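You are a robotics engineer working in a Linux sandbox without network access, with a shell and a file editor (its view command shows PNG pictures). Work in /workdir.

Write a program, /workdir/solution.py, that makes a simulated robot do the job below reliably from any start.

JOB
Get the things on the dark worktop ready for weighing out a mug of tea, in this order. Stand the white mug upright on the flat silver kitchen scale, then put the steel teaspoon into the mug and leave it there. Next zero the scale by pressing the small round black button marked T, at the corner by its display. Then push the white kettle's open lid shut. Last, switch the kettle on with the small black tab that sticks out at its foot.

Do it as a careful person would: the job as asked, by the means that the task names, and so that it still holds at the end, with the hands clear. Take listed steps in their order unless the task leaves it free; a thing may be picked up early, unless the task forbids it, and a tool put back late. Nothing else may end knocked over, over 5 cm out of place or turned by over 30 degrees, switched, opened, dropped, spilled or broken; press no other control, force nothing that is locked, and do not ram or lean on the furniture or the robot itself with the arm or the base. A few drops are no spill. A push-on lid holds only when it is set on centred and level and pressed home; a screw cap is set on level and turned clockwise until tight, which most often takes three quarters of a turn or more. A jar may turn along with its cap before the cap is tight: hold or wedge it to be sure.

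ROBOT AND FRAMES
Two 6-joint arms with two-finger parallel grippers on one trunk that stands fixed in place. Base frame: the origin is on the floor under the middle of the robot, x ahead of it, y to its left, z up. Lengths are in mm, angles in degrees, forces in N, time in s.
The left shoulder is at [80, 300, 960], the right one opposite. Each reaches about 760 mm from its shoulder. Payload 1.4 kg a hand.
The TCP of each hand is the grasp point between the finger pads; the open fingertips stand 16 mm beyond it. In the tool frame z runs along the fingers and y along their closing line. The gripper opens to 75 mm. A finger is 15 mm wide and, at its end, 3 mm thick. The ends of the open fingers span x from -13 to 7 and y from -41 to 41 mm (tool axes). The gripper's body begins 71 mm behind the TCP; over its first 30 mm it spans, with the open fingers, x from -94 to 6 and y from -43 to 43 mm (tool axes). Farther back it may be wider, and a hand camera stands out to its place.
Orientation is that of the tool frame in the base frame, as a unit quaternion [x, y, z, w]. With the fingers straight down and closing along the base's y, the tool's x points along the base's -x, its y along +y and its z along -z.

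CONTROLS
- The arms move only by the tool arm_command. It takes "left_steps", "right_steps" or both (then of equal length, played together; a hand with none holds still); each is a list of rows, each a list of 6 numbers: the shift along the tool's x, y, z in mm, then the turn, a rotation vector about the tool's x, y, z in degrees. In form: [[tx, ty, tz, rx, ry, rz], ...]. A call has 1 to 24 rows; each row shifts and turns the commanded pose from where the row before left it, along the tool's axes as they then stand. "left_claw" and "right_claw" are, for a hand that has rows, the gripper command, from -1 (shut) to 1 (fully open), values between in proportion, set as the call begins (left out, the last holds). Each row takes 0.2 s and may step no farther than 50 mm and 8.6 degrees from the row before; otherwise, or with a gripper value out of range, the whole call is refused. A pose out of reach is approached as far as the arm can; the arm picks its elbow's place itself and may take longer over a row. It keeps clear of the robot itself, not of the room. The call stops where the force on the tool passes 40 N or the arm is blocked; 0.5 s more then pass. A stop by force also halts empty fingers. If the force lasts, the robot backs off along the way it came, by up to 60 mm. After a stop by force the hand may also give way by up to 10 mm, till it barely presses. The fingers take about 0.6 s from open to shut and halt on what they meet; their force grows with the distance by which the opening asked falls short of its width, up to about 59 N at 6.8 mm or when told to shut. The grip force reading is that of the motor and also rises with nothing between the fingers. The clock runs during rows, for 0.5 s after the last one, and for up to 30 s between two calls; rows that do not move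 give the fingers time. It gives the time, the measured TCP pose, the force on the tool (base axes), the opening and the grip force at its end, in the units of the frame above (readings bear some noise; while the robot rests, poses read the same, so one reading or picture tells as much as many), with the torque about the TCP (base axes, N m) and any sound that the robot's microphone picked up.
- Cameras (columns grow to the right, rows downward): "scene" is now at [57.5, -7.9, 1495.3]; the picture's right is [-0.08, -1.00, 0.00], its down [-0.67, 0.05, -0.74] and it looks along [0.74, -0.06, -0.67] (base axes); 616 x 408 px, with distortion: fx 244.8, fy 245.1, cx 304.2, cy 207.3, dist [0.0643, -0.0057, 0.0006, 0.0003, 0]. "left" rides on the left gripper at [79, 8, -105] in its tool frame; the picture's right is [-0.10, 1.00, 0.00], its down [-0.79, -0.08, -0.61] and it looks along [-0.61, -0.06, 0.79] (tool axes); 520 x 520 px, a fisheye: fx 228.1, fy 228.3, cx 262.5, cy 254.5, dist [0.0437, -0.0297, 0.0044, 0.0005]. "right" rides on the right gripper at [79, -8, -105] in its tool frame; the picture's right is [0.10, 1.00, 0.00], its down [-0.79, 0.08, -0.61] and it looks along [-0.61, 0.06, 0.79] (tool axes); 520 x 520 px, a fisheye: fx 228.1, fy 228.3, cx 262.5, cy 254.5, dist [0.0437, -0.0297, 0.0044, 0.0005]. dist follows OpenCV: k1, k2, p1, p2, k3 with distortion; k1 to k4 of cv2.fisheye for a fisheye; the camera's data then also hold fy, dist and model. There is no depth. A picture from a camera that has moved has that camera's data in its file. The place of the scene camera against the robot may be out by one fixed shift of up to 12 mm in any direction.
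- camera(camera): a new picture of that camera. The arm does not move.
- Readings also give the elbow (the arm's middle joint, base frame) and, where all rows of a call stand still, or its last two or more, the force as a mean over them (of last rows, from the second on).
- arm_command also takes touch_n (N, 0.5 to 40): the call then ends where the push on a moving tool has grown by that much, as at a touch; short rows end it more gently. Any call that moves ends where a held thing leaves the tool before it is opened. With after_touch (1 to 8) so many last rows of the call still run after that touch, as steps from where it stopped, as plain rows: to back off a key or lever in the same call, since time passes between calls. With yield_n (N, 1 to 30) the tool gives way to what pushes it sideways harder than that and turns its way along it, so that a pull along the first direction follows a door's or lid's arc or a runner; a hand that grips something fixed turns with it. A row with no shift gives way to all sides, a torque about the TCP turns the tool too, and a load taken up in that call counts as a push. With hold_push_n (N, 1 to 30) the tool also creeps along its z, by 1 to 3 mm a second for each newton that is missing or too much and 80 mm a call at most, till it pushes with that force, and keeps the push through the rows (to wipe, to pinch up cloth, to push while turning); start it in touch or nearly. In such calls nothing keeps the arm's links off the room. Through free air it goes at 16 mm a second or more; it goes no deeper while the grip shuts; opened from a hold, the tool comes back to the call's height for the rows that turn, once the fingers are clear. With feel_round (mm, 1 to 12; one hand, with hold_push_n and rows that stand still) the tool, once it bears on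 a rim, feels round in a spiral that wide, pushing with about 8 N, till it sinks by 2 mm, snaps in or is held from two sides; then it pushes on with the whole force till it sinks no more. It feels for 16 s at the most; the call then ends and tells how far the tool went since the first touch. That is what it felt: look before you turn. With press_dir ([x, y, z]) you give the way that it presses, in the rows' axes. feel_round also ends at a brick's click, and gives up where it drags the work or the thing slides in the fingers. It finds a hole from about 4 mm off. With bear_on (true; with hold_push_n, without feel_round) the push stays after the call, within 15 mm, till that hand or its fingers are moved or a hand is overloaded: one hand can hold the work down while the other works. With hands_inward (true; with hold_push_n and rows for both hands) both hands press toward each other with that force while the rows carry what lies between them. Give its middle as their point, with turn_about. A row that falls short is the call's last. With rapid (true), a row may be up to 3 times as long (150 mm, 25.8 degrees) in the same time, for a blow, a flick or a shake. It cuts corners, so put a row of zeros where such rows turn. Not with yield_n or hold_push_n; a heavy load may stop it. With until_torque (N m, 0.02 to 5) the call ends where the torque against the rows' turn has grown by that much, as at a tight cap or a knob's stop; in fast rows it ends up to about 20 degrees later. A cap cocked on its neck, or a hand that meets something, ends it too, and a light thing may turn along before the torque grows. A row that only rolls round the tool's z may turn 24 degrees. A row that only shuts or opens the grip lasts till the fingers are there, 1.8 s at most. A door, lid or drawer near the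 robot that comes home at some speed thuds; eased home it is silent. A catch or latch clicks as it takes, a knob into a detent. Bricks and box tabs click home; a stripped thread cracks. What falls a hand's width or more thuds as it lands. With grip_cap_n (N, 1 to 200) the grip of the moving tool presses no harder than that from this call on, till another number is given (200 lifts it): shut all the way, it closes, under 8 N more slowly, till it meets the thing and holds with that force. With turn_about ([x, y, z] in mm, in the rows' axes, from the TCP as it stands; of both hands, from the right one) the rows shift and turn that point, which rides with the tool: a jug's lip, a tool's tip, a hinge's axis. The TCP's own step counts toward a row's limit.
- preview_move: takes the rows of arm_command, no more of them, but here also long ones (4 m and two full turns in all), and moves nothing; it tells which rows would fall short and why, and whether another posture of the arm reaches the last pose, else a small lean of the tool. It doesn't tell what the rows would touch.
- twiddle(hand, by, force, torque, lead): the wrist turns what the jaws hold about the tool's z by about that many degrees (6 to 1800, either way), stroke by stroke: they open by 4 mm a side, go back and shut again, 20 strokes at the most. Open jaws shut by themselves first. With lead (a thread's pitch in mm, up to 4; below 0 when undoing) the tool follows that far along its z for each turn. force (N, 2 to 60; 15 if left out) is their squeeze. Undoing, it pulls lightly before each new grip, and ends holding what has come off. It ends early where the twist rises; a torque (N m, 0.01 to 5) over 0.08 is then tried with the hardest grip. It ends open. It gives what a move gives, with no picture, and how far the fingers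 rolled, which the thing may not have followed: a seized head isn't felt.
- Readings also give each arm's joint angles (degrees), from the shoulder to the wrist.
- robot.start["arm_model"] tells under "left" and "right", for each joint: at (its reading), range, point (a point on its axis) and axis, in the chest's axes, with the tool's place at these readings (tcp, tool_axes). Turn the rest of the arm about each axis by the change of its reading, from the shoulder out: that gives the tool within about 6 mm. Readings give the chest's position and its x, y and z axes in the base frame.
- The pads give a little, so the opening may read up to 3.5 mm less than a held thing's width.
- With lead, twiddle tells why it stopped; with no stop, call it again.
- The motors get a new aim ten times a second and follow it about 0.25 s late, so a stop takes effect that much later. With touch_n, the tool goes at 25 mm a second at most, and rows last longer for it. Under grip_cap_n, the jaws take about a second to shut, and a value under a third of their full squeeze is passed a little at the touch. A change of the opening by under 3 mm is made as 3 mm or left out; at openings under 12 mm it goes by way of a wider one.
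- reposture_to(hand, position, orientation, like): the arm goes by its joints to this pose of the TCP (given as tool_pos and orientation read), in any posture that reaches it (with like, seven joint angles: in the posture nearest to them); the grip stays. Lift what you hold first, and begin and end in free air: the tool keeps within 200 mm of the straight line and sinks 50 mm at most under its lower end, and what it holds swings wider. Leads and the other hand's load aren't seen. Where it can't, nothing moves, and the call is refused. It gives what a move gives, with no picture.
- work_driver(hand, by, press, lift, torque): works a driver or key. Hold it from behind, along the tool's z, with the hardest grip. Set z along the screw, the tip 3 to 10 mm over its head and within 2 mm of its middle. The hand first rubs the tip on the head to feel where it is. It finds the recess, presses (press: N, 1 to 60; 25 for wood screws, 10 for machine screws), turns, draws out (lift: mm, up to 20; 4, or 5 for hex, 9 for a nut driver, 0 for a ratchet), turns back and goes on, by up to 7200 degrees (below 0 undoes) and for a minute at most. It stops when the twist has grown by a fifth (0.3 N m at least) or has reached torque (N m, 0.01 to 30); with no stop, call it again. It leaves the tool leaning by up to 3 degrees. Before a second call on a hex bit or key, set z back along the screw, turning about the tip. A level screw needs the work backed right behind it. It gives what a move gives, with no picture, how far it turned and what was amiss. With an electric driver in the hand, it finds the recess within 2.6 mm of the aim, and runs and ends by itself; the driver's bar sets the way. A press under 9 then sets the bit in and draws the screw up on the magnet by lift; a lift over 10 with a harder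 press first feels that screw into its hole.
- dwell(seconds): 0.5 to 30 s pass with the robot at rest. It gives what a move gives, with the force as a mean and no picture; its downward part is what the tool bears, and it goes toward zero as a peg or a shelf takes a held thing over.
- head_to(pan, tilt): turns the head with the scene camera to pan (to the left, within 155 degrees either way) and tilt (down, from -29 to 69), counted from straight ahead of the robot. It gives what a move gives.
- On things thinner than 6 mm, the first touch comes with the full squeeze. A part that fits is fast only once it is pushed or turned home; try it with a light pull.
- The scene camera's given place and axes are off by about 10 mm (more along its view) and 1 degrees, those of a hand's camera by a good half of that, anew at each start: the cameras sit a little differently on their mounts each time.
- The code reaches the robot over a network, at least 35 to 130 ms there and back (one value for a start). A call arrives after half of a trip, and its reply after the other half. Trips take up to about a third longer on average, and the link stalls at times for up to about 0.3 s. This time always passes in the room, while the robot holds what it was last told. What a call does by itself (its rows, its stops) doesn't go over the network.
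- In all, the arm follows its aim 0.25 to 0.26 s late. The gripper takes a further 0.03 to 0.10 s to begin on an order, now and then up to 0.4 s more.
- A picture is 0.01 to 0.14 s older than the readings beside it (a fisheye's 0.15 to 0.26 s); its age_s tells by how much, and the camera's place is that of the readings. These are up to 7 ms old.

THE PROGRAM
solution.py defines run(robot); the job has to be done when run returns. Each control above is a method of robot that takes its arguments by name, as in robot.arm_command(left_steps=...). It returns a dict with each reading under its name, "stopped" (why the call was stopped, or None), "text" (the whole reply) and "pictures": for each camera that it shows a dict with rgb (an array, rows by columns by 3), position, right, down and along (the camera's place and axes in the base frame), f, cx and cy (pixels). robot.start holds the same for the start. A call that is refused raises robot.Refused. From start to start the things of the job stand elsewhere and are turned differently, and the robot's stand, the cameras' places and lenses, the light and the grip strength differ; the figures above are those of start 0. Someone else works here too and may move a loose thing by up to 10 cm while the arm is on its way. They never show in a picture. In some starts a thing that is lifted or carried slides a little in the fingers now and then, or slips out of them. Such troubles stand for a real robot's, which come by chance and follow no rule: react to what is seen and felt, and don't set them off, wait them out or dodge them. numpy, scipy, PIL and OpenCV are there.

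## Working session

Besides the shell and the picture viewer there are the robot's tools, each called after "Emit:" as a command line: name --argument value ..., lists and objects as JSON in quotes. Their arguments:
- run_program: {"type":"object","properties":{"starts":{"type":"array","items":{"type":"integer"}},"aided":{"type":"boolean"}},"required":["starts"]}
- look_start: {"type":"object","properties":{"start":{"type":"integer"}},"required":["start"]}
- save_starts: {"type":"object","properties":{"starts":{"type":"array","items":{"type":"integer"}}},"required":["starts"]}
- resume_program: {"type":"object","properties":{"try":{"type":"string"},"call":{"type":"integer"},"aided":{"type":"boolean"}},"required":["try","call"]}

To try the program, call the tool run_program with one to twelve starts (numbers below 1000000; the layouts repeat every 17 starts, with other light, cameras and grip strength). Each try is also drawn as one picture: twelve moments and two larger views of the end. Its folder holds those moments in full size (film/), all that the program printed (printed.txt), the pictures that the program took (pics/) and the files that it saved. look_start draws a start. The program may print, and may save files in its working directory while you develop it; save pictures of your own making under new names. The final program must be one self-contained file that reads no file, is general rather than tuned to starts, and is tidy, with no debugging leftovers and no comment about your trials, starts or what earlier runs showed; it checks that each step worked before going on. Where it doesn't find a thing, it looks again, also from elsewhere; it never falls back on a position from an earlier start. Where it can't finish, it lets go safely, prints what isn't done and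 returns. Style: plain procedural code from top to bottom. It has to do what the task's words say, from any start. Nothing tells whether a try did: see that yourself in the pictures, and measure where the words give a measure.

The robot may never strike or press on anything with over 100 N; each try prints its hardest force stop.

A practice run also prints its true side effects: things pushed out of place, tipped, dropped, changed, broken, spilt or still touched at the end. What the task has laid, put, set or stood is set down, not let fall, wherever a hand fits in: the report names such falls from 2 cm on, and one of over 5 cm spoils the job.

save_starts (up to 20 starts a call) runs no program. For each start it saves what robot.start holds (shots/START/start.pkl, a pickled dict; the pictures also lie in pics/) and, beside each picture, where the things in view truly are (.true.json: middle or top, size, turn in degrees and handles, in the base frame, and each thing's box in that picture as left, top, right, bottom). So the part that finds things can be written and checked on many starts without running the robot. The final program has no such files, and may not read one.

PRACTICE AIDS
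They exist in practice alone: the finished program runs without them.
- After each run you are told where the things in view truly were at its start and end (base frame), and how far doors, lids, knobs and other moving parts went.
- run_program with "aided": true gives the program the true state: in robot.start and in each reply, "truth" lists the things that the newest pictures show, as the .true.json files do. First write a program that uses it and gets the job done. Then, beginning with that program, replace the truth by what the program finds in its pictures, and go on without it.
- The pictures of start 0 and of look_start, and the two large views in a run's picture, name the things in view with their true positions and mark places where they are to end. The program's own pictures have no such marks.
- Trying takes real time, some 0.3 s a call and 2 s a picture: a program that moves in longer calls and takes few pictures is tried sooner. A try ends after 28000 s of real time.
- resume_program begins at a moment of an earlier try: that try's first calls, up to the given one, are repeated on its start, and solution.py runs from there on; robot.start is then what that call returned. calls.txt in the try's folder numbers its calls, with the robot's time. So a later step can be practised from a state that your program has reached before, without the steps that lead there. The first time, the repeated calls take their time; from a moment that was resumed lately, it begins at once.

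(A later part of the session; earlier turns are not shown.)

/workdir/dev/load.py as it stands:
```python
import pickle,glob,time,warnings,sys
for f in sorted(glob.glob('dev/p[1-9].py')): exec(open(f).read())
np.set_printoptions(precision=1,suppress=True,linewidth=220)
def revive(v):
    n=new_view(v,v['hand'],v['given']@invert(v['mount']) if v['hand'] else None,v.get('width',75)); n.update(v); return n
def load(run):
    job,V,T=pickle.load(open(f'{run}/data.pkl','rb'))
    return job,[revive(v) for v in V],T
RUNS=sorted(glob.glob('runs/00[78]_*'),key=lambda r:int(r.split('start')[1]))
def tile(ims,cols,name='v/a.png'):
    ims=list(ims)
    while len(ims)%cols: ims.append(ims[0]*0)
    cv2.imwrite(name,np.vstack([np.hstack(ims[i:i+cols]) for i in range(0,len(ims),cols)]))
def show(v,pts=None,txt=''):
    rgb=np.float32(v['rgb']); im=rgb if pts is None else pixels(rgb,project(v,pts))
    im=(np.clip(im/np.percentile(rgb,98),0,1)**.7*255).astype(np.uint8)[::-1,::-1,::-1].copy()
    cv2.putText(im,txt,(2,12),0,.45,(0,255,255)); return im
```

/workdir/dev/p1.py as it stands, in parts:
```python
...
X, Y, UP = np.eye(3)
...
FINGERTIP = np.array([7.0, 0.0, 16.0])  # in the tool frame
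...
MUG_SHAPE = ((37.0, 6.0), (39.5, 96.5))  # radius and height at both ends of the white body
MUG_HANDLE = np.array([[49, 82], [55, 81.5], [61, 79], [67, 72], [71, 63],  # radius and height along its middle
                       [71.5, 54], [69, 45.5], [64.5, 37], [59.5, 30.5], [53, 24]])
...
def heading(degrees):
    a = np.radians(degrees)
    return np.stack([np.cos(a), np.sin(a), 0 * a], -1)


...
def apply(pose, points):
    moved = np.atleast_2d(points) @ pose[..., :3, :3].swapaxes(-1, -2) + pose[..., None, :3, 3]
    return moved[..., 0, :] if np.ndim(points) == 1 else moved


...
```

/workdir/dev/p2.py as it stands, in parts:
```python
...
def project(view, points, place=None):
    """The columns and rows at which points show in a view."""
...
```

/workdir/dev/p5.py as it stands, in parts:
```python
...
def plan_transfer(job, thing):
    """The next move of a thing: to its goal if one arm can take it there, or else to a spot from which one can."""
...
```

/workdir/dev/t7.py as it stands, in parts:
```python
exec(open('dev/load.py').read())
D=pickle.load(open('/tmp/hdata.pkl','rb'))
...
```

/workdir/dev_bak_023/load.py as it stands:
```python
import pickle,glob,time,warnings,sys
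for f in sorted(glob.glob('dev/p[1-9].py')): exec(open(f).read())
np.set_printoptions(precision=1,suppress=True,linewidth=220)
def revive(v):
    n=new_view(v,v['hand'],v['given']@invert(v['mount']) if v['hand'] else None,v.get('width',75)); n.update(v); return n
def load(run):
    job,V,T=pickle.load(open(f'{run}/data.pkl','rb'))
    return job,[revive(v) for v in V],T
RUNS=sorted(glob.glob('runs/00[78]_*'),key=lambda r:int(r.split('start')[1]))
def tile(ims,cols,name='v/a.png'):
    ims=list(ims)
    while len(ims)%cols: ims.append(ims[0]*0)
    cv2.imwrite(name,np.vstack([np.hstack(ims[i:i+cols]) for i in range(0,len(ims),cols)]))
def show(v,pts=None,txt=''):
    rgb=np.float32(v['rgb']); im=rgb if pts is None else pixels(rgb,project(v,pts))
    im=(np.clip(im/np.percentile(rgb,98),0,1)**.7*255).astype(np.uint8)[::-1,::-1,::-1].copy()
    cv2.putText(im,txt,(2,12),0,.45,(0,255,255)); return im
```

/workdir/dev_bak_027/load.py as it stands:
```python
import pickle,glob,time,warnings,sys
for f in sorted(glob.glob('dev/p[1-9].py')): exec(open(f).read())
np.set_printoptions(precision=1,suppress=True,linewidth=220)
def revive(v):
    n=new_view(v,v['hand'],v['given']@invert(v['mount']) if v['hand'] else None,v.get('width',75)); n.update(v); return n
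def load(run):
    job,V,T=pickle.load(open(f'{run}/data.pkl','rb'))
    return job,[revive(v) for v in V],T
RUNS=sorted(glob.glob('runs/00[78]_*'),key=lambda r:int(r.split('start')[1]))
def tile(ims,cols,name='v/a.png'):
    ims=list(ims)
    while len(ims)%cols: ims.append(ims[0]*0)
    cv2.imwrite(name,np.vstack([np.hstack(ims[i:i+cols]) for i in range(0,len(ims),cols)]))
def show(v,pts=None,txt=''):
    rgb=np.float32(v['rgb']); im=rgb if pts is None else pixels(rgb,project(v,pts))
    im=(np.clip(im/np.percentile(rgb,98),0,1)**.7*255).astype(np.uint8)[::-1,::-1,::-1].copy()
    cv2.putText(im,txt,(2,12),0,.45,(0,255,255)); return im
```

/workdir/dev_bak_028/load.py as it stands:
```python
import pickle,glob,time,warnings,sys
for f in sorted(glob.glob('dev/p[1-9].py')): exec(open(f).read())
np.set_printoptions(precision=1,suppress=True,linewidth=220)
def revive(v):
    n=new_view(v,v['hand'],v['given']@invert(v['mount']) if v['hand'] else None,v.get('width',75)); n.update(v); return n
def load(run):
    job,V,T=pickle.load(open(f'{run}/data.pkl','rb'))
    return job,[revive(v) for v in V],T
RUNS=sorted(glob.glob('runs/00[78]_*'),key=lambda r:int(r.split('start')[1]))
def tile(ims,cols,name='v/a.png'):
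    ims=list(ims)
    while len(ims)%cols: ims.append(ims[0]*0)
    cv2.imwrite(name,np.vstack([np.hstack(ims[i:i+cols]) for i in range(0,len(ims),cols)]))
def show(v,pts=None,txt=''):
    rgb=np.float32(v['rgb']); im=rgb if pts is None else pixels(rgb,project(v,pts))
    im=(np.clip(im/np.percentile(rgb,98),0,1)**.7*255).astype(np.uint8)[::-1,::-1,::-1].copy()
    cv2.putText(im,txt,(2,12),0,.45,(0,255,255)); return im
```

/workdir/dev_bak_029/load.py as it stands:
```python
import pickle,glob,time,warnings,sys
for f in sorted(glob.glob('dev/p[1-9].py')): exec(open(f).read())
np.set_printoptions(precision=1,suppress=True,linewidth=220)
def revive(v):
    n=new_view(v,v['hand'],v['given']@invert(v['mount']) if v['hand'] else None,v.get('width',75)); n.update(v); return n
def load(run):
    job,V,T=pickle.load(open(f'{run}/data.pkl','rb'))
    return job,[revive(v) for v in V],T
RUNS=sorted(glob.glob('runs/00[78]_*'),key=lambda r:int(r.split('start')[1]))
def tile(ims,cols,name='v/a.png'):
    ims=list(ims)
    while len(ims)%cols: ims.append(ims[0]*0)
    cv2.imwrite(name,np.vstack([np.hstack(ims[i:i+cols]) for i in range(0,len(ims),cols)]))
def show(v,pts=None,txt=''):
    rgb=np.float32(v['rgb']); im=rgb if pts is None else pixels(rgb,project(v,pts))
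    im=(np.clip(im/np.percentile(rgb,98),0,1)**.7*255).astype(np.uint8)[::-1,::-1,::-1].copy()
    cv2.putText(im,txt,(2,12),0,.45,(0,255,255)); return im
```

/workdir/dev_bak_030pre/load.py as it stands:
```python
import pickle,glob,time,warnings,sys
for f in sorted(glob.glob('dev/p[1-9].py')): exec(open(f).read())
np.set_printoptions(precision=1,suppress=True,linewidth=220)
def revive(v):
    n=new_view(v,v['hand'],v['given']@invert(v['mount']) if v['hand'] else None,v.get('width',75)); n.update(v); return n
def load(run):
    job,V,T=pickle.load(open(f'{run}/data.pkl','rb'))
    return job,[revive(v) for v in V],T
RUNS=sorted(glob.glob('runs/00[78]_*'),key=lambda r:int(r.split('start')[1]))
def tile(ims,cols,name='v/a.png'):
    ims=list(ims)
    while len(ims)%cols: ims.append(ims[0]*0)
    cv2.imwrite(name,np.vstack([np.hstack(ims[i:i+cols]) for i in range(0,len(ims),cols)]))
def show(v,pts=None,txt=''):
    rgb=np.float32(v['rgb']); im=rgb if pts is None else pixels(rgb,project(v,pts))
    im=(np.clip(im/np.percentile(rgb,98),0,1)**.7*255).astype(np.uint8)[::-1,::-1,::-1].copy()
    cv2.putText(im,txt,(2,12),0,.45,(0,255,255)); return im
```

Emit:
run_program --starts '[110,111,112,113,116,117,122,123]'

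```text
start 110: the program ran to its end; ended at 139 s after 57 calls; force stops 0; side effects: tea mug tipped; picture: runs/030_start110/film.png
truly, at the start (base frame, mm): mug middle [496.0, -447.0, 957.0], turned 62.0 degrees; kitchen scale pan top [587.0, 42.0, 928.0], turned 180.0 degrees; teaspoon middle [490.0, -211.0, 917.0], turned -48.0 degrees; kitchen scale tare button middle [532.0, 146.0, 929.0], slid to -0.0 (shut 0.0, open 2.0); kettle lid middle [713.0, -305.0, 1182.0], turned to 82.0 degrees (shut 0.0, open 82.0); kettle switch middle [615.0, -307.0, 948.0], turned to 0.0 degrees (shut 0.0, open 14.0); kitchen scale middle [587.0, 60.0, 919.0], turned 180.0 degrees
truly, at the end (base frame, mm): mug middle [586.0, -213.0, 953.0], turned 53.0 degrees; kitchen scale pan top [587.0, 42.0, 928.0], turned 180.0 degrees; teaspoon middle [468.0, -206.0, 917.0], turned -42.0 degrees; tea mug top [546.0, -226.0, 940.0], turned 53.0 degrees; kitchen scale tare button middle [532.0, 146.0, 929.0], slid to -0.0 (shut 0.0, open 2.0); kettle lid middle [713.0, -305.0, 1182.0], turned to 81.9 degrees (shut 0.0, open 82.0); kettle switch middle [615.0, -307.0, 948.0], turned to 0.0 degrees (shut 0.0, open 14.0); dial middle [700.0, -480.0, 958.0], turned to 0.0 degrees (shut 0.0, open 355.0); kitchen timer middle [700.0, -480.0, 927.0], turned -90.0 degrees
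truly, parts that move: kitchen scale tare button slides from 0 (shut) to 2 (open) mm: -0 at the start, -0 to -0 on the way, -0 at the end; kettle lid turns from 0 (shut) to 82 (open) degrees: 82 at the start, 81.9 to 82 on the way, 81.9 at the end; kettle switch turns from 0 (shut) to 14 (open) degrees: 0 at the start, 0 to 0 on the way, 0 at the end; dial turns from 0 (shut) to 355 (open) degrees: 0 at the start, 0 to 0 on the way, 0 at the end; top sink counter drawer slides from 0 (shut) to 475 (open) mm: 0 at the start, 0 to 0 on the way, 0 at the end; second sink counter drawer slides from 0 (shut) to 475 (open) mm: 0 at the start, 0 to 0 on the way, 0 at the end
Stopped: neither arm can move the mug. Not done: stand the mug on the scale, put the spoon into the mug, zero the scale, shut the kettle's lid, switch the kettle on.

start 111: the program ran to its end; ended at 142 s after 56 calls; force stops 0; side effects: tea mug tipped; tea mug was dropped, not set down; mug was let fall 5 cm into its place; picture: runs/030_start111/film.png
truly, at the start (base frame, mm): mug middle [529.0, -482.0, 957.0], turned -138.0 degrees; kitchen scale pan top [587.0, 42.0, 928.0], turned 180.0 degrees; teaspoon middle [469.0, -233.0, 917.0], turned 66.0 degrees; tea mug top [542.0, -470.0, 917.0], turned -138.0 degrees; kitchen scale tare button middle [532.0, 146.0, 929.0], slid to -0.0 (shut 0.0, open 2.0); kettle lid middle [713.0, -305.0, 1182.0], turned to 82.0 degrees (shut 0.0, open 82.0); kettle switch middle [615.0, -307.0, 948.0], turned to 0.0 degrees (shut 0.0, open 14.0); kitchen scale middle [587.0, 60.0, 919.0], turned 180.0 degrees
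truly, at the end (base frame, mm): mug middle [630.0, -130.0, 941.0], turned -163.0 degrees; kitchen scale pan top [588.0, 42.0, 928.0], turned 180.0 degrees; teaspoon middle [469.0, -233.0, 917.0], turned 66.0 degrees; tea mug top [634.0, -86.0, 948.0], turned -163.0 degrees; kitchen scale tare button middle [533.0, 146.0, 929.0], slid to -0.0 (shut 0.0, open 2.0); kettle lid middle [713.0, -305.0, 1182.0], turned to 82.0 degrees (shut 0.0, open 82.0); kettle switch middle [615.0, -307.0, 948.0], turned to 0.0 degrees (shut 0.0, open 14.0); dial middle [700.0, -480.0, 958.0], turned to 0.0 degrees (shut 0.0, open 355.0); kitchen timer middle [700.0, -480.0, 927.0], turned -90.0 degrees
truly, parts that move: kitchen scale tare button slides from 0 (shut) to 2 (open) mm: -0 at the start, -0 to -0 on the way, -0 at the end; kettle lid turns from 0 (shut) to 82 (open) degrees: 82 at the start, 82 to 82 on the way, 82 at the end; kettle switch turns from 0 (shut) to 14 (open) degrees: 0 at the start, 0 to 0 on the way, 0 at the end; dial turns from 0 (shut) to 355 (open) degrees: 0 at the start, 0 to 0 on the way, 0 at the end; top sink counter drawer slides from 0 (shut) to 475 (open) mm: 0 at the start, 0 to 0 on the way, 0 at the end; second sink counter drawer slides from 0 (shut) to 475 (open) mm: 0 at the start, 0 to 0 on the way, 0 at the end
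Stopped: neither arm can move the mug. Not done: stand the mug on the scale, put the spoon into the mug, zero the scale, shut the kettle's lid, switch the kettle on.

start 112: the program ran to its end; ended at 137 s after 56 calls; force stops 0; side effects: tea mug tipped; tea mug was dropped, not set down; mug was let fall 7 cm into its place; picture: runs/030_start112/film.png
truly, at the start (base frame, mm): mug middle [544.0, -368.0, 957.0], turned -53.0 degrees; kitchen scale pan top [587.0, 42.0, 928.0], turned 180.0 degrees; teaspoon middle [529.0, -112.0, 917.0], turned -18.0 degrees; tea mug top [533.0, -354.0, 917.0], turned -53.0 degrees; kitchen scale tare button middle [532.0, 146.0, 929.0], slid to -0.0 (shut 0.0, open 2.0); kettle lid middle [713.0, -305.0, 1182.0], turned to 82.0 degrees (shut 0.0, open 82.0); kettle switch middle [615.0, -307.0, 948.0], turned to 0.0 degrees (shut 0.0, open 14.0); kitchen scale middle [587.0, 60.0, 919.0], turned 180.0 degrees
truly, at the end (base frame, mm): mug middle [635.0, -119.0, 941.0], turned -58.0 degrees; kitchen scale pan top [588.0, 43.0, 928.0], turned -180.0 degrees; teaspoon middle [507.0, -178.0, 917.0], turned -27.0 degrees; tea mug top [592.0, -127.0, 948.0], turned -58.0 degrees; kitchen scale tare button middle [532.0, 147.0, 929.0], slid to -0.0 (shut 0.0, open 2.0); kettle lid middle [713.0, -305.0, 1182.0], turned to 82.0 degrees (shut 0.0, open 82.0); kettle switch middle [615.0, -307.0, 948.0], turned to 0.0 degrees (shut 0.0, open 14.0); dial middle [700.0, -480.0, 958.0], turned to 0.0 degrees (shut 0.0, open 355.0); kitchen timer middle [700.0, -480.0, 927.0], turned -90.0 degrees; kettle middle [712.0, -283.0, 1024.0], turned -90.0 degrees
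truly, parts that move: kitchen scale tare button slides from 0 (shut) to 2 (open) mm: -0 at the start, -0 to -0 on the way, -0 at the end; kettle lid turns from 0 (shut) to 82 (open) degrees: 82 at the start, 82 to 82 on the way, 82 at the end; kettle switch turns from 0 (shut) to 14 (open) degrees: 0 at the start, 0 to 0 on the way, 0 at the end; dial turns from 0 (shut) to 355 (open) degrees: 0 at the start, 0 to 0 on the way, 0 at the end; top sink counter drawer slides from 0 (shut) to 475 (open) mm: 0 at the start, 0 to 0 on the way, 0 at the end; second sink counter drawer slides from 0 (shut) to 475 (open) mm: 0 at the start, 0 to 0 on the way, 0 at the end
Stopped: neither arm can move the mug. Not done: stand the mug on the scale, put the spoon into the mug, zero the scale, shut the kettle's lid, switch the kettle on.

start 113: the program ran to its end; ended at 467 s after 214 calls; force stops 0; side effects: none; picture: runs/030_start113/film.png
truly, at the start (base frame, mm): mug middle [506.0, -484.0, 957.0], turned -6.0 degrees; kitchen scale pan top [587.0, 42.0, 928.0], turned 180.0 degrees; teaspoon middle [499.0, -253.0, 917.0], turned -72.0 degrees; kitchen scale tare button middle [532.0, 146.0, 929.0], slid to -0.0 (shut 0.0, open 2.0); kettle lid middle [713.0, -305.0, 1182.0], turned to 82.0 degrees (shut 0.0, open 82.0); kettle switch middle [615.0, -307.0, 948.0], turned to 0.0 degrees (shut 0.0, open 14.0); kitchen scale middle [587.0, 60.0, 919.0], turned 180.0 degrees
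truly, at the end (base frame, mm): mug middle [607.0, 32.0, 975.0], turned -14.0 degrees; kitchen scale pan top [588.0, 42.0, 928.0], turned 180.0 degrees; teaspoon middle [442.0, -209.0, 917.0], turned -89.0 degrees; tea mug top [590.0, 37.0, 935.0], turned -14.0 degrees; kitchen scale tare button middle [533.0, 146.0, 929.0], slid to -0.0 (shut 0.0, open 2.0); kettle lid middle [713.0, -305.0, 1182.0], turned to 82.0 degrees (shut 0.0, open 82.0); kettle switch middle [615.0, -307.0, 948.0], turned to 0.0 degrees (shut 0.0, open 14.0); dial middle [700.0, -480.0, 958.0], turned to 0.0 degrees (shut 0.0, open 355.0); kitchen timer middle [700.0, -480.0, 927.0], turned -90.0 degrees
truly, parts that move: kitchen scale tare button slides from 0 (shut) to 2 (open) mm: -0 at the start, -0 to -0 on the way, -0 at the end; kettle lid turns from 0 (shut) to 82 (open) degrees: 82 at the start, 82 to 82 on the way, 82 at the end; kettle switch turns from 0 (shut) to 14 (open) degrees: 0 at the start, 0 to 0 on the way, 0 at the end; dial turns from 0 (shut) to 355 (open) degrees: 0 at the start, 0 to 0 on the way, 0 at the end; top sink counter drawer slides from 0 (shut) to 475 (open) mm: 0 at the start, 0 to 0 on the way, 0 at the end; second sink counter drawer slides from 0 (shut) to 475 (open) mm: 0 at the start, 0 to 0 on the way, 0 at the end
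Stopped: practice ends here. Not done: put the spoon into the mug, zero the scale, shut the kettle's lid, switch the kettle on.

start 116: the program ran to its end; ended at 415 s after 188 calls; force stops 0; side effects: none; picture: runs/030_start116/film.png
truly, at the start (base frame, mm): mug middle [565.0, -306.0, 957.0], turned -19.0 degrees; kitchen scale pan top [637.0, 192.0, 928.0], turned 180.0 degrees; teaspoon middle [495.0, -48.0, 917.0], turned 97.0 degrees; tea mug top [548.0, -300.0, 917.0], turned -19.0 degrees; kitchen scale tare button middle [582.0, 296.0, 929.0], slid to -0.0 (shut 0.0, open 2.0); kettle lid middle [763.0, -155.0, 1182.0], turned to 82.0 degrees (shut 0.0, open 82.0); kettle switch middle [665.0, -157.0, 948.0], turned to 0.0 degrees (shut 0.0, open 14.0); kitchen scale middle [637.0, 210.0, 919.0], turned 180.0 degrees
truly, at the end (base frame, mm): mug middle [658.0, 192.0, 975.0], turned 10.0 degrees; kitchen scale pan top [638.0, 192.0, 928.0], turned 180.0 degrees; teaspoon middle [495.0, -48.0, 917.0], turned 97.0 degrees; tea mug top [641.0, 189.0, 935.0], turned 10.0 degrees; kitchen scale tare button middle [583.0, 296.0, 929.0], slid to -0.0 (shut 0.0, open 2.0); kettle lid middle [763.0, -155.0, 1182.0], turned to 82.0 degrees (shut 0.0, open 82.0); kettle switch middle [665.0, -157.0, 948.0], turned to 0.0 degrees (shut 0.0, open 14.0); kitchen scale middle [638.0, 210.0, 919.0], turned 180.0 degrees
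truly, parts that move: kitchen scale tare button slides from 0 (shut) to 2 (open) mm: -0 at the start, -0 to -0 on the way, -0 at the end; kettle lid turns from 0 (shut) to 82 (open) degrees: 82 at the start, 82 to 82 on the way, 82 at the end; kettle switch turns from 0 (shut) to 14 (open) degrees: 0 at the start, 0 to 0 on the way, 0 at the end; top sink counter drawer slides from 0 (shut) to 475 (open) mm: 0 at the start, 0 to 0 on the way, 0 at the end; dial turns from 0 (shut) to 355 (open) degrees: 0 at the start, 0 to 0 on the way, 0 at the end; second sink counter drawer slides from 0 (shut) to 475 (open) mm: 0 at the start, 0 to 0 on the way, 0 at the end
Stopped: practice ends here. Not done: put the spoon into the mug, zero the scale, shut the kettle's lid, switch the kettle on.

start 117: the program ran to its end; ended at 331 s after 144 calls; force stops 0; side effects: none; picture: runs/030_start117/film.png
truly, at the start (base frame, mm): mug middle [485.0, -418.0, 957.0], turned -80.0 degrees; kitchen scale pan top [587.0, 42.0, 928.0], turned 180.0 degrees; teaspoon middle [494.0, -265.0, 917.0], turned 79.0 degrees; tea mug top [482.0, -400.0, 917.0], turned -80.0 degrees; kitchen scale tare button middle [532.0, 146.0, 929.0], slid to -0.0 (shut 0.0, open 2.0); kettle lid middle [713.0, -305.0, 1182.0], turned to 82.0 degrees (shut 0.0, open 82.0); kettle switch middle [615.0, -307.0, 948.0], turned to 0.0 degrees (shut 0.0, open 14.0); kitchen scale middle [587.0, 60.0, 919.0], turned 180.0 degrees
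truly, at the end (base frame, mm): mug middle [603.0, 61.0, 975.0], turned 38.0 degrees; kitchen scale pan top [588.0, 42.0, 928.0], turned -180.0 degrees; teaspoon middle [436.0, -263.0, 918.0], turned 66.0 degrees; tea mug top [589.0, 50.0, 935.0], turned 38.0 degrees; kitchen scale tare button middle [533.0, 146.0, 929.0], slid to -0.0 (shut 0.0, open 2.0); kettle lid middle [713.0, -305.0, 1182.0], turned to 81.9 degrees (shut 0.0, open 82.0); kettle switch middle [615.0, -308.0, 948.0], turned to 0.0 degrees (shut 0.0, open 14.0); dial middle [700.0, -480.0, 958.0], turned to 0.0 degrees (shut 0.0, open 355.0); kitchen timer middle [700.0, -480.0, 927.0], turned -90.0 degrees
truly, parts that move: kitchen scale tare button slides from 0 (shut) to 2 (open) mm: -0 at the start, -0 to -0 on the way, -0 at the end; kettle lid turns from 0 (shut) to 82 (open) degrees: 82 at the start, 81.9 to 82 on the way, 81.9 at the end; kettle switch turns from 0 (shut) to 14 (open) degrees: 0 at the start, 0 to 0 on the way, 0 at the end; dial turns from 0 (shut) to 355 (open) degrees: 0 at the start, 0 to 0 on the way, 0 at the end; top sink counter drawer slides from 0 (shut) to 475 (open) mm: 0 at the start, 0 to 0 on the way, 0 at the end; second sink counter drawer slides from 0 (shut) to 475 (open) mm: 0 at the start, 0 to 0 on the way, 0 at the end
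Stopped: practice ends here. Not done: put the spoon into the mug, zero the scale, shut the kettle's lid, switch the kettle on.

start 122: the program ran to its end; ended at 486 s after 223 calls; force stops 0; side effects: none; picture: runs/030_start122/film.png
truly, at the start (base frame, mm): mug middle [551.0, -305.0, 957.0], turned -143.0 degrees; kitchen scale pan top [637.0, 192.0, 928.0], turned 180.0 degrees; teaspoon middle [568.0, -94.0, 917.0], turned -173.0 degrees; tea mug top [565.0, -294.0, 917.0], turned -143.0 degrees; kitchen scale tare button middle [582.0, 296.0, 929.0], slid to -0.0 (shut 0.0, open 2.0); kettle lid middle [763.0, -155.0, 1182.0], turned to 82.0 degrees (shut 0.0, open 82.0); kettle switch middle [665.0, -157.0, 948.0], turned to 0.0 degrees (shut 0.0, open 14.0); kitchen scale middle [637.0, 210.0, 919.0], turned 180.0 degrees
truly, at the end (base frame, mm): mug middle [659.0, 177.0, 975.0], turned -56.0 degrees; kitchen scale pan top [638.0, 192.0, 928.0], turned -180.0 degrees; teaspoon middle [568.0, -93.0, 917.0], turned -173.0 degrees; tea mug top [649.0, 191.0, 935.0], turned -56.0 degrees; kitchen scale tare button middle [583.0, 296.0, 929.0], slid to -0.0 (shut 0.0, open 2.0); kettle lid middle [763.0, -155.0, 1182.0], turned to 81.8 degrees (shut 0.0, open 82.0); kettle switch middle [667.0, -157.0, 939.0], turned to 14.0 degrees (shut 0.0, open 14.0); kitchen scale middle [638.0, 210.0, 919.0], turned -180.0 degrees
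truly, parts that move: kitchen scale tare button slides from 0 (shut) to 2 (open) mm: -0 at the start, -0 to -0 on the way, -0 at the end; kettle lid turns from 0 (shut) to 82 (open) degrees: 82 at the start, 81.8 to 82 on the way, 81.8 at the end; kettle switch turns from 0 (shut) to 14 (open) degrees: 0 at the start, 0 to 14 on the way, 14 at the end; top sink counter drawer slides from 0 (shut) to 475 (open) mm: 0 at the start, 0 to 0 on the way, 0 at the end; dial turns from 0 (shut) to 355 (open) degrees: 0 at the start, 0 to 0 on the way, 0 at the end; second sink counter drawer slides from 0 (shut) to 475 (open) mm: 0 at the start, 0 to 0 on the way, 0 at the end
Stopped: practice ends here. Not done: put the spoon into the mug, zero the scale, shut the kettle's lid, switch the kettle on.

start 123: the program ran to its end; ended at 523 s after 226 calls; force stops 0; side effects: none; picture: runs/030_start123/film.png
truly, at the start (base frame, mm): mug middle [554.0, -186.0, 957.0], turned -5.0 degrees; kitchen scale pan top [637.0, 192.0, 928.0], turned 180.0 degrees; teaspoon middle [640.0, -45.0, 917.0], turned 90.0 degrees; kitchen scale tare button middle [582.0, 296.0, 929.0], slid to -0.0 (shut 0.0, open 2.0); kettle lid middle [763.0, -155.0, 1182.0], turned to 82.0 degrees (shut 0.0, open 82.0); kettle switch middle [665.0, -157.0, 948.0], turned to 0.0 degrees (shut 0.0, open 14.0); kitchen scale middle [637.0, 210.0, 919.0], turned 180.0 degrees; kitchen timer middle [750.0, -330.0, 927.0], turned -90.0 degrees; dial middle [750.0, -330.0, 958.0], turned to 0.0 degrees (shut 0.0, open 355.0); top sink counter drawer middle [719.0, -89.0, 787.0], slid to 0.0 (shut 0.0, open 475.0); kettle base middle [762.0, -102.0, 921.0], turned -90.0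 degrees; kettle middle [762.0, -133.0, 1024.0], turned -90.0 degrees
truly, at the end (base frame, mm): mug middle [656.0, 199.0, 975.0], turned 47.0 degrees; kitchen scale pan top [638.0, 192.0, 928.0], turned 180.0 degrees; teaspoon middle [644.0, -59.0, 917.0], turned 85.0 degrees; tea mug top [643.0, 186.0, 935.0], turned 47.0 degrees; kitchen scale tare button middle [583.0, 296.0, 929.0], slid to -0.0 (shut 0.0, open 2.0); kettle lid middle [763.0, -155.0, 1182.0], turned to 82.0 degrees (shut 0.0, open 82.0); kettle switch middle [665.0, -157.0, 948.0], turned to 0.0 degrees (shut 0.0, open 14.0)
truly, parts that move: kitchen scale tare button slides from 0 (shut) to 2 (open) mm: -0 at the start, -0 to -0 on the way, -0 at the end; kettle lid turns from 0 (shut) to 82 (open) degrees: 82 at the start, 82 to 82 on the way, 82 at the end; kettle switch turns from 0 (shut) to 14 (open) degrees: 0 at the start, 0 to 0 on the way, 0 at the end; dial turns from 0 (shut) to 355 (open) degrees: 0 at the start, 0 to 0 on the way, 0 at the end; top sink counter drawer slides from 0 (shut) to 475 (open) mm: 0 at the start, 0 to 0 on the way, 0 at the end; second sink counter drawer slides from 0 (shut) to 475 (open) mm: 0 at the start, 0 to 0 on the way, 0 at the end
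Stopped: practice ends here. Not done: put the spoon into the mug, zero the scale, shut the kettle's lid, switch the kettle on.
```

```bash
cd /workdir && python3 dev/brief.py 'runs/030_*' | cut -c1-600; grep -nE "DROP|TILT|= \[|plan_transfer|final=" runs/030_start122/log.txt | cut -c1-200
```

```text
030_start110 | mu rF 2.2 DROP at 532 -237 48 TILT 41 to 3 Stopped: neither arm can move the mug. Not done: stand the mug on the scale, put the spoon into the mug, zero the scale, shut the kettle's lid, switch the kettle on.
030_start111 | mu rF 2.6 DROP at 563 -71 52 TILT 88 to -77 Stopped: neither arm can move the mug. Not done: stand the mug on the scale, put the spoon into the mug, zero the scale, shut the kettle's lid, switch the kettle on.
030_start112 | mu rF 1.4 DROP at 554 -122 49 TILT 85 to 31 Stopped: neither arm can move the mug. Not done: stand the mug on the scale, put the spoon into the mug, zero the scale, shut the kettle's lid, switch the kettle on.
030_start113 | mu rh 3.9 DROP at 529 -319 37 | mu rh 3.7 | mu lF 0.6 DROP at 535 -47 42 TILT 88 to -93 | mu rh 4.0 | mu lF 0.6 <#159 tip[502.2 -128.6 129.6] the held thing left the tool> GRASP-FAIL | mu lF 0.6 Stopped: practice ends here. Not done: put the spoon into the mug, zero the scale, shut the kettle's lid, switch the kettle on.
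030_start116 | mu rh 3.7 | mu lF 0.6 DROP at 594 77 45 | mu lF 0.6 DROP at 602 90 43 TILT 18 to -84 | mu rh 3.6 | mu lF 0.6 Stopped: practice ends here. Not done: put the spoon into the mug, zero the scale, shut the kettle's lid, switch the kettle on.
030_start117 | mu rF 2.1 DROP at 504 -336 39 | mu rF 2.0 DROP at 563 -75 51 TILT 94 to 91 | mu lF 7.3 GRASP-FAIL TILT 89 to -72 | mu rF 4.9 Stopped: practice ends here. Not done: put the spoon into the mug, zero the scale, shut the kettle's lid, switch the kettle on.
030_start122 | mu rh 3.8 NOTSEEN | mu rh 4.0 DROP at 565 -94 38 TILT 85 to -72 | mu rh 3.6 <#73 tip[630.5 -177.9 103.8] heard: click> GRASP-FAIL TILT 88 to -91 | mu rh 3.8 | mu lF 0.6 DROP at 589 79 41 TILT 22 to -59 | mu rh 7.1 | mu lF 0.6 Stopped: practice ends here. Not done: put the spoon into the mug, zero the scale, shut the kettle's lid, switch the kettle on.
030_start123 | mu rh 3.8 | mu lF 0.7 DROP at 603 75 47 TILT 85 to -100 | mu rh 3.4 NOTSEEN TILT 86 to -101 | mu rh 4.0 NOTSEEN | mu lF 0.7 <#149 tip[546.1 -91.6 129.2] the held thing left the tool> GRASP-FAIL | mu lF 0.9 DROP at 599 68 49 | mu lF 0.5 Stopped: practice ends here. Not done: put the spoon into the mug, zero the scale, shut the kettle's lid, switch the kettle on.
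28:  plan_transfer mug[564 -296 907 yaw -141]
29:  = right final=hop cost 3.8 goal [565 0 907 yaw -140] J[-1 14 100 14 20 -15] -> J[36 35 69 21 -9 7] (1.2s)
43:  = [620 -270 907 yaw -141] (1.4s)
44:  plan_transfer mug[620 -270 907 yaw -141]
45:  = right final=hop cost 4.0 goal [540 0 907 yaw -120] J[4 34 66 36 14 -15] -> J[34 36 64 36 8 -8] (1.2s)
49:  = [619 -270 907 yaw -141] (0.1s)
61:  DROP at 565 -94 38
76:    = 0.84 [624 -219 952 yaw -70 TILT 95 to 108] (3.8s)
78:    = 0.39 [624 -219 952 yaw -160 TILT 95 to 108] (0.0s)
80:    = 1.09 [592 -122 943 yaw -159 TILT 85 to -72] (0.0s)
81:  = [592 -122 943 yaw -159 TILT 85 to -72] (5.1s)
82:  plan_transfer mug[592 -122 943 yaw -159 TILT 85 to -72]
83:  = right final=hop cost 3.6 goal [565 25 907 yaw -100] J[-6 46 75 1 55 70] -> J[37 37 67 21 -1 1] (1.1s)
88:  = [590 -121 943 yaw -159 TILT 85 to -72] (0.1s)
107:    = 0.71 [566 -128 945 yaw -88 TILT 88 to -91] (3.6s)
109:    = 0.14 [566 -128 945 yaw -1 TILT 88 to -91] (0.0s)
111:    = 0.11 [564 -230 949 yaw -176 TILT 92 to 89] (0.0s)
112:  = [566 -128 945 yaw -1 TILT 88 to -91] (4.9s)
113:  plan_transfer mug[566 -128 945 yaw -1 TILT 88 to -91]
114:  = right final=hop cost 3.8 goal [565 25 907 yaw 80] J[-6 39 74 58 34 84] -> J[35 37 66 26 -24 18] (1.2s)
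119:  = [566 -130 945 yaw -1 TILT 88 to -91] (0.1s)
158:  = [573 40 907 yaw -66] (1.4s)
159:  plan_transfer mug[573 40 907 yaw -66]
160:  = left final=final cost 0.6 goal [635 194 925 yaw -45] J[-20 33 73 20 -13 9] -> J[-5 35 67 24 -8 6] (1.2s)
164:  = [572 43 907 yaw -66] (0.1s)
175:  DROP at 589 79 41
190:    = 0.90 [596 75 919 yaw -91 TILT 22 to -59] (3.9s)
192:    = 0.06 [596 75 919 yaw -49 TILT 22 to -59] (0.0s)
193:  = [596 75 919 yaw -49 TILT 22 to -59] (5.3s)
194:  plan_transfer mug[596 75 919 yaw -49 TILT 22 to -59]
195:  = right final=hop cost 7.1 goal [590 25 907 yaw -80] J[26 44 64 2 35 9] -> J[37 39 69 10 -11 6] (1.2s)
201:  = [594 71 919 yaw -49 TILT 22 to -59] (0.1s)
237:  = [595 34 907 yaw -78] (1.5s)
238:  plan_transfer mug[595 34 907 yaw -78]
239:  = left final=final cost 0.6 goal [635 194 925 yaw -60] J[-21 38 65 23 -10 7] -> J[-5 35 67 24 -8 6] (1.2s)
243:  = [593 36 907 yaw -78] (0.1s)
278:  = [647 194 925 yaw -54] (1.3s)
```

```bash
cd /workdir && sed -n 82,158p runs/030_start122/log.txt | cut -c1-170; cat > dev/t2.py <<'EOF'
exec(open('dev/load.py').read())
job,V,T=load('runs/030_start122')
ims=[]
for n in range(12,20):
    v=V[n]; ims.append(show(v,txt='%d #%d'%(n,v['call']))[150:500,60:460])
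    cv2.putText(ims[-1],'%d #%d'%(n,v['call']),(5,20),0,.6,(0,255,255))
tile(ims,4)
EOF
python3 dev/t2.py
```

```text
  plan_transfer mug[592 -122 943 yaw -159 TILT 85 to -72]
  = right final=hop cost 3.6 goal [565 25 907 yaw -100] J[-6 46 75 1 55 70] -> J[37 37 67 21 -1 1] (1.1s)
  #67 t155 r  tip[565.1 -135.1 115.6] F-0 lag[32 -113 -29 46 3 12] w74.9 g0   
  #68 t158 r  tip[591.7 -236.7 100.0] F-0 lag[4 1 -5 -0 0 -0] w74.9 g0    miss[-4 -1 5]
  #70 LOOK 15 right drift[2.7 -1.0 -2.6 0.0 0.7 -0.8]
  seen_in_place 
  = [590 -121 943 yaw -159 TILT 85 to -72] (0.1s)
  grasp 
    #71 t162 r W46 tip[596.7 -238.2 96.8] F0 lag[2 1 -4 -0 0 -0] w46.1 g0   
    #72 t163 r  tip[596.4 -236.9 94.7] F0 lag[-1 3 -4 -0 0 0] w46.1 g0    miss[3 -1 -1]
    #73 t166 r  tip[630.5 -177.9 103.8] F4 lag[2 -1 -33 -1 4 -1] w45.6 g0  heard: click  miss[-3 4 29]
  = False (0.0s)
  #74 t167 r  tip[630.6 -177.9 103.7] F4 lag[2 -1 -32 -1 4 -1] w45.6 g0    EXERT 0.0
  #75 t170 r W13 tip[632.2 -179.6 85.1] F2 lag[0 1 -14 -1 1 -0] w13.7 g0   
  #76 t172 r W46 tip[636.6 -178.6 98.1] F4 lag[-4 -0 -27 -1 4 -1] w45.4 g0   
  #77 t174 r  tip[595.2 -233.6 92.1] F-0 lag[-3 0 6 0 -1 0] w45.6 g0    miss[-1 -0 -33]
  #78 t177 r W75 tip[594.4 -233.3 93.3] F-0 lag[-3 0 5 -0 -1 0] w74.6 g0   
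  search mug near 588 -118 907
    #79 t181 r  tip[586.6 -111.4 164.0] F3 lag[-1 -0 6 -0 -1 0] w74.6 g0    miss[1 0 -6]
    #81 LOOK 16 right drift[0.3 0.2 -3.4 -0.1 0.3 -0.2]
    #82 t186 r  tip[570.5 -135.8 147.9] F-3 lag[1 0 -6 -0 1 0] w74.6 g0    miss[-1 -0 6]
    #84 LOOK 17 right drift[1.2 1.2 -1.7 0.4 0.6 0.1]
    #85 t191 r  tip[570.7 -101.3 162.1] F-1 lag[-2 0 6 0 -1 -1] w74.6 g0    miss[2 -0 -5]
    #87 LOOK 18 right drift[0.2 1.8 -2.7 -1.1 0.1 -0.1]
    fit_tipped_mug 
    = 0.71 [566 -128 945 yaw -88 TILT 88 to -91] (3.6s)
    fit_mug_handle 
    = 0.14 [566 -128 945 yaw -1 TILT 88 to -91] (0.0s)
    fit_mug_handle 
    = 0.11 [564 -230 949 yaw -176 TILT 92 to 89] (0.0s)
  = [566 -128 945 yaw -1 TILT 88 to -91] (4.9s)
  plan_transfer mug[566 -128 945 yaw -1 TILT 88 to -91]
  = right final=hop cost 3.8 goal [565 25 907 yaw 80] J[-6 39 74 58 34 84] -> J[35 37 66 26 -24 18] (1.2s)
  #88 t201 r  tip[489.2 -203.9 94.8] F1 lag[30 -49 -21 43 21 -28] w74.6 g0   
  #89 t205 r  tip[516.2 -241.6 83.0] F-1 lag[2 2 -4 0 1 0] w74.6 g0    miss[-2 -2 4]
  #91 LOOK 19 right drift[1.9 -1.3 -0.7 -0.6 1.1 -0.1]
  seen_in_place 
  = [566 -130 945 yaw -1 TILT 88 to -91] (0.1s)
  grasp 
    #92 t209 r W46 tip[518.6 -242.3 81.9] F-3 lag[2 1 -4 0 0 0] w45.6 g0   
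    #93 t211 r  tip[533.9 -206.1 31.9] F4 lag[-1 3 -14 -1 1 0] w45.6 g0    miss[3 -2 10]
    #94 t213 r  tip[534.1 -204.4 31.6] F6 lag[-3 3 -22 -2 2 1] w45.6 g0    miss[2 0 8]
    #95 t214 r  tip[533.6 -204.5 30.0] F7 lag[-5 3 -28 -3 3 1] w45.6 g0    miss[2 -0 7]
    #96 t216 r  tip[533.8 -203.7 29.3] F7 lag[-7 2 -34 -4 4 1] w45.6 g0    miss[2 1 6]
    #97 t218 r  tip[533.8 -203.7 28.8] F10 lag[-9 2 -40 -4 4 1] w45.6 g0    miss[2 1 6]
    #98 t220 r W0 tip[533.7 -197.7 27.0] F6 lag[-9 -4 -38 -5 4 1] w6.7 g57   
    #99 t222 r  tip[533.9 -195.6 29.4] F3 lag[-9 -6 -41 -6 4 0] w6.2 g57    EXERT 3.0
    #100 t224 r  tip[522.6 -204.3 32.8] F-3 lag[-3 -7 -13 -4 1 -0] w6.2 g57    miss[-8 0 -26]
    #101 t226 r  tip[524.6 -209.2 43.8] F-3 lag[1 -3 -1 -1 -0 -0] w6.2 g57    miss[-5 -4 -11]
    #102 t228 r  tip[531.2 -207.0 53.6] F-3 lag[0 -1 3 -0 -1 -0] w6.2 g57    miss[1 -2 -4]
    #103 t230 r  tip[531.5 -205.5 56.1] F-4 lag[-1 -1 6 -0 -1 -0] w6.2 g57    miss[0 -1 -3]
  = True (0.1s)
  deliver 
    #104 t235 r  tip[550.4 -106.0 91.6] F-6 lag[24 103 26 -52 -47 36] w6.0 g58   
    #105 t240 r  tip[564.9 -53.6 97.2] F-7 lag[10 45 18 -26 -24 18] w6.0 g57   
    #106 t244 r  tip[580.6 -11.5 104.3] F-3 lag[-1 1 8 -0 -1 -0] w6.0 g57    miss[1 -1 -8]
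    #108 LOOK 20 right drift[0.1 0.6 -5.5 -0.9 0.3 -0.0]
    #109 t247 r  tip[579.7 -9.0 110.2] F-5 lag[-1 -1 8 -0 -1 -0] w6.0 g57    miss[-0 2 -0]
    #110 t250 r  tip[582.4 -8.7 81.8] F1 lag[-3 -3 -3 -1 1 -0] w6.0 g58    miss[2 2 10]
    #111 t252 r  tip[582.5 -9.6 80.2] F1 lag[-3 -2 -2 -1 0 -0] w6.0 g57    EXERT -0.5
  = None (1.2s)
  #112 t253 r  tip[582.2 -9.5 80.3] F-1 lag[-3 -2 -2 -1 1 -0] w6.0 g57    EXERT 0.0
  #113 t256 r W13 tip[582.3 -9.4 80.5] F-0 lag[-3 -2 -2 -1 1 -0] w14.2 g0   
  #114 t258 r W46 tip[581.4 -9.7 79.5] F-1 lag[-2 -2 -1 -1 0 -0] w46.1 g0   
  #115 t260 r  tip[525.7 -16.0 123.5] F2 lag[-4 -1 4 0 -0 -0] w46.1 g0    miss[2 -1 -5]
  #116 t263 r W75 tip[525.6 -16.4 123.3] F2 lag[-4 -1 4 0 -0 -0] w74.9 g0   
  search mug near 569 27 907
    #117 t267 r  tip[304.9 -482.6 132.8] F2 lag[-3 2 -0 0 0 0] w74.9 g0    miss[3 -2 0]
    #118 t272 l  tip[561.7 23.9 164.8] F-4 lag[1 -2 -1 -0 -0 -0] w74.9 g0    miss[-1 2 1]
    #120 LOOK 21 left drift[0.5 0.2 -2.4 0.3 0.2 -0.3]
    #121 t277 l  tip[544.8 14.7 165.4] F3 lag[0 -1 -4 0 0 0] w74.9 g0    miss[-0 1 4]
    #123 LOOK 22 left drift[1.7 -1.4 -2.3 0.6 -0.1 -0.4]
    #124 t282 l  tip[553.9 47.6 160.2] F-1 lag[1 2 1 -0 0 -0] w74.9 g0    miss[-1 -2 -1]
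    #126 LOOK 23 left drift[-0.8 -2.5 -2.2 0.2 0.5 -0.3]
    fit_mug_handle 
    = 0.30 [573 40 907 yaw -66] (0.0s)
  = [573 40 907 yaw -66] (1.4s)
```

View /workdir/v/a.png

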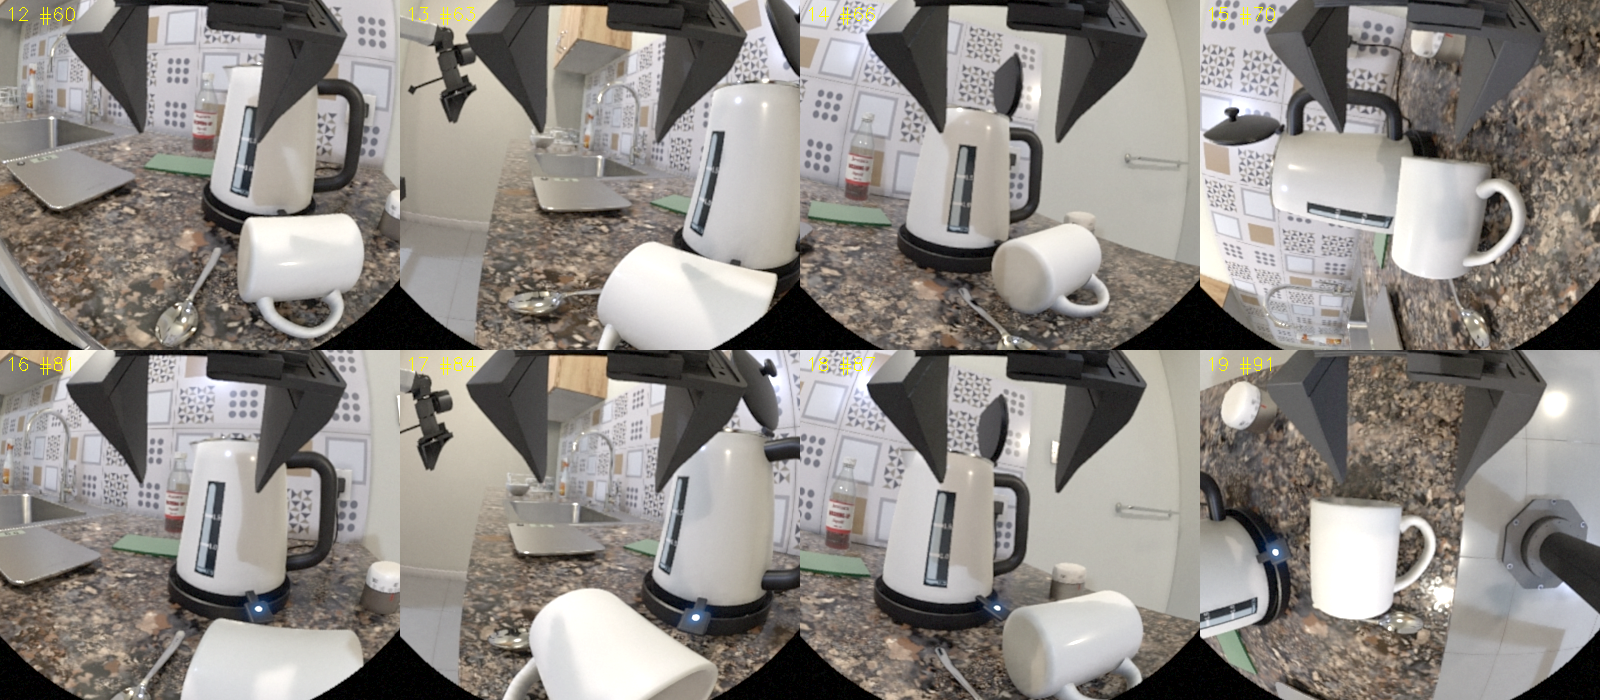

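```bash
cd /workdir && cat > dev/t2.py <<'EOF'
exec(open('dev/load.py').read())
job,V,T=load('runs/030_start122')
ims=[]
pose=V[15]['state']['mug']
for k,x in V[15]['state'].items(): setattr(job,k,x)
job.spoon_in=job.lid_shut=False
plan=plan_transfer(job,'mug'); tool=pose@plan.grip
print('grip tip in mug',apply(plan.grip,FINGERTIP),'z',plan.grip[:3,2]*10,'tip',apply(tool,FINGERTIP)-job.top*UP,'z',tool[:3,2]*10,'y',tool[:3,1]*10)
for n in range(12,16):
    v=V[n]; im=cv2.resize(show(v)[::-1,::-1].copy(),None,fx=2,fy=2)
    dot=lambda P,c:[cv2.circle(im,tuple(np.int32(2*p)),2,c,-1) for p in project(v,P)]
    for rr,z in MUG_SHAPE: dot(apply(pose,rr*heading(np.arange(0,360,15.))+z*UP),(0,0,255) if z>50 else (255,0,0))
    dot(apply(pose,MUG_HANDLE[:,:1]*X+MUG_HANDLE[:,1:]*UP),(0,255,0))
    for s in (1,-1): dot(apply(tool,np.linspace([7,23*s,16],[7,23*s,-54],15)),(0,255,255))
    im=im[::-1,::-1].copy()
    ims.append(im[540:1040,320:960] if n<15 else im[400:900,320:960])
tile(ims,2)
EOF
python3 dev/t2.py
```

```text
grip tip in mug [-34.4 -17.9  74.2] z [-5.8  5.8 -5.7] tip [ 635.7 -182.5   74.2] z [ 5.7  7.6 -3. ] y [2.7 1.7 9.5]
```

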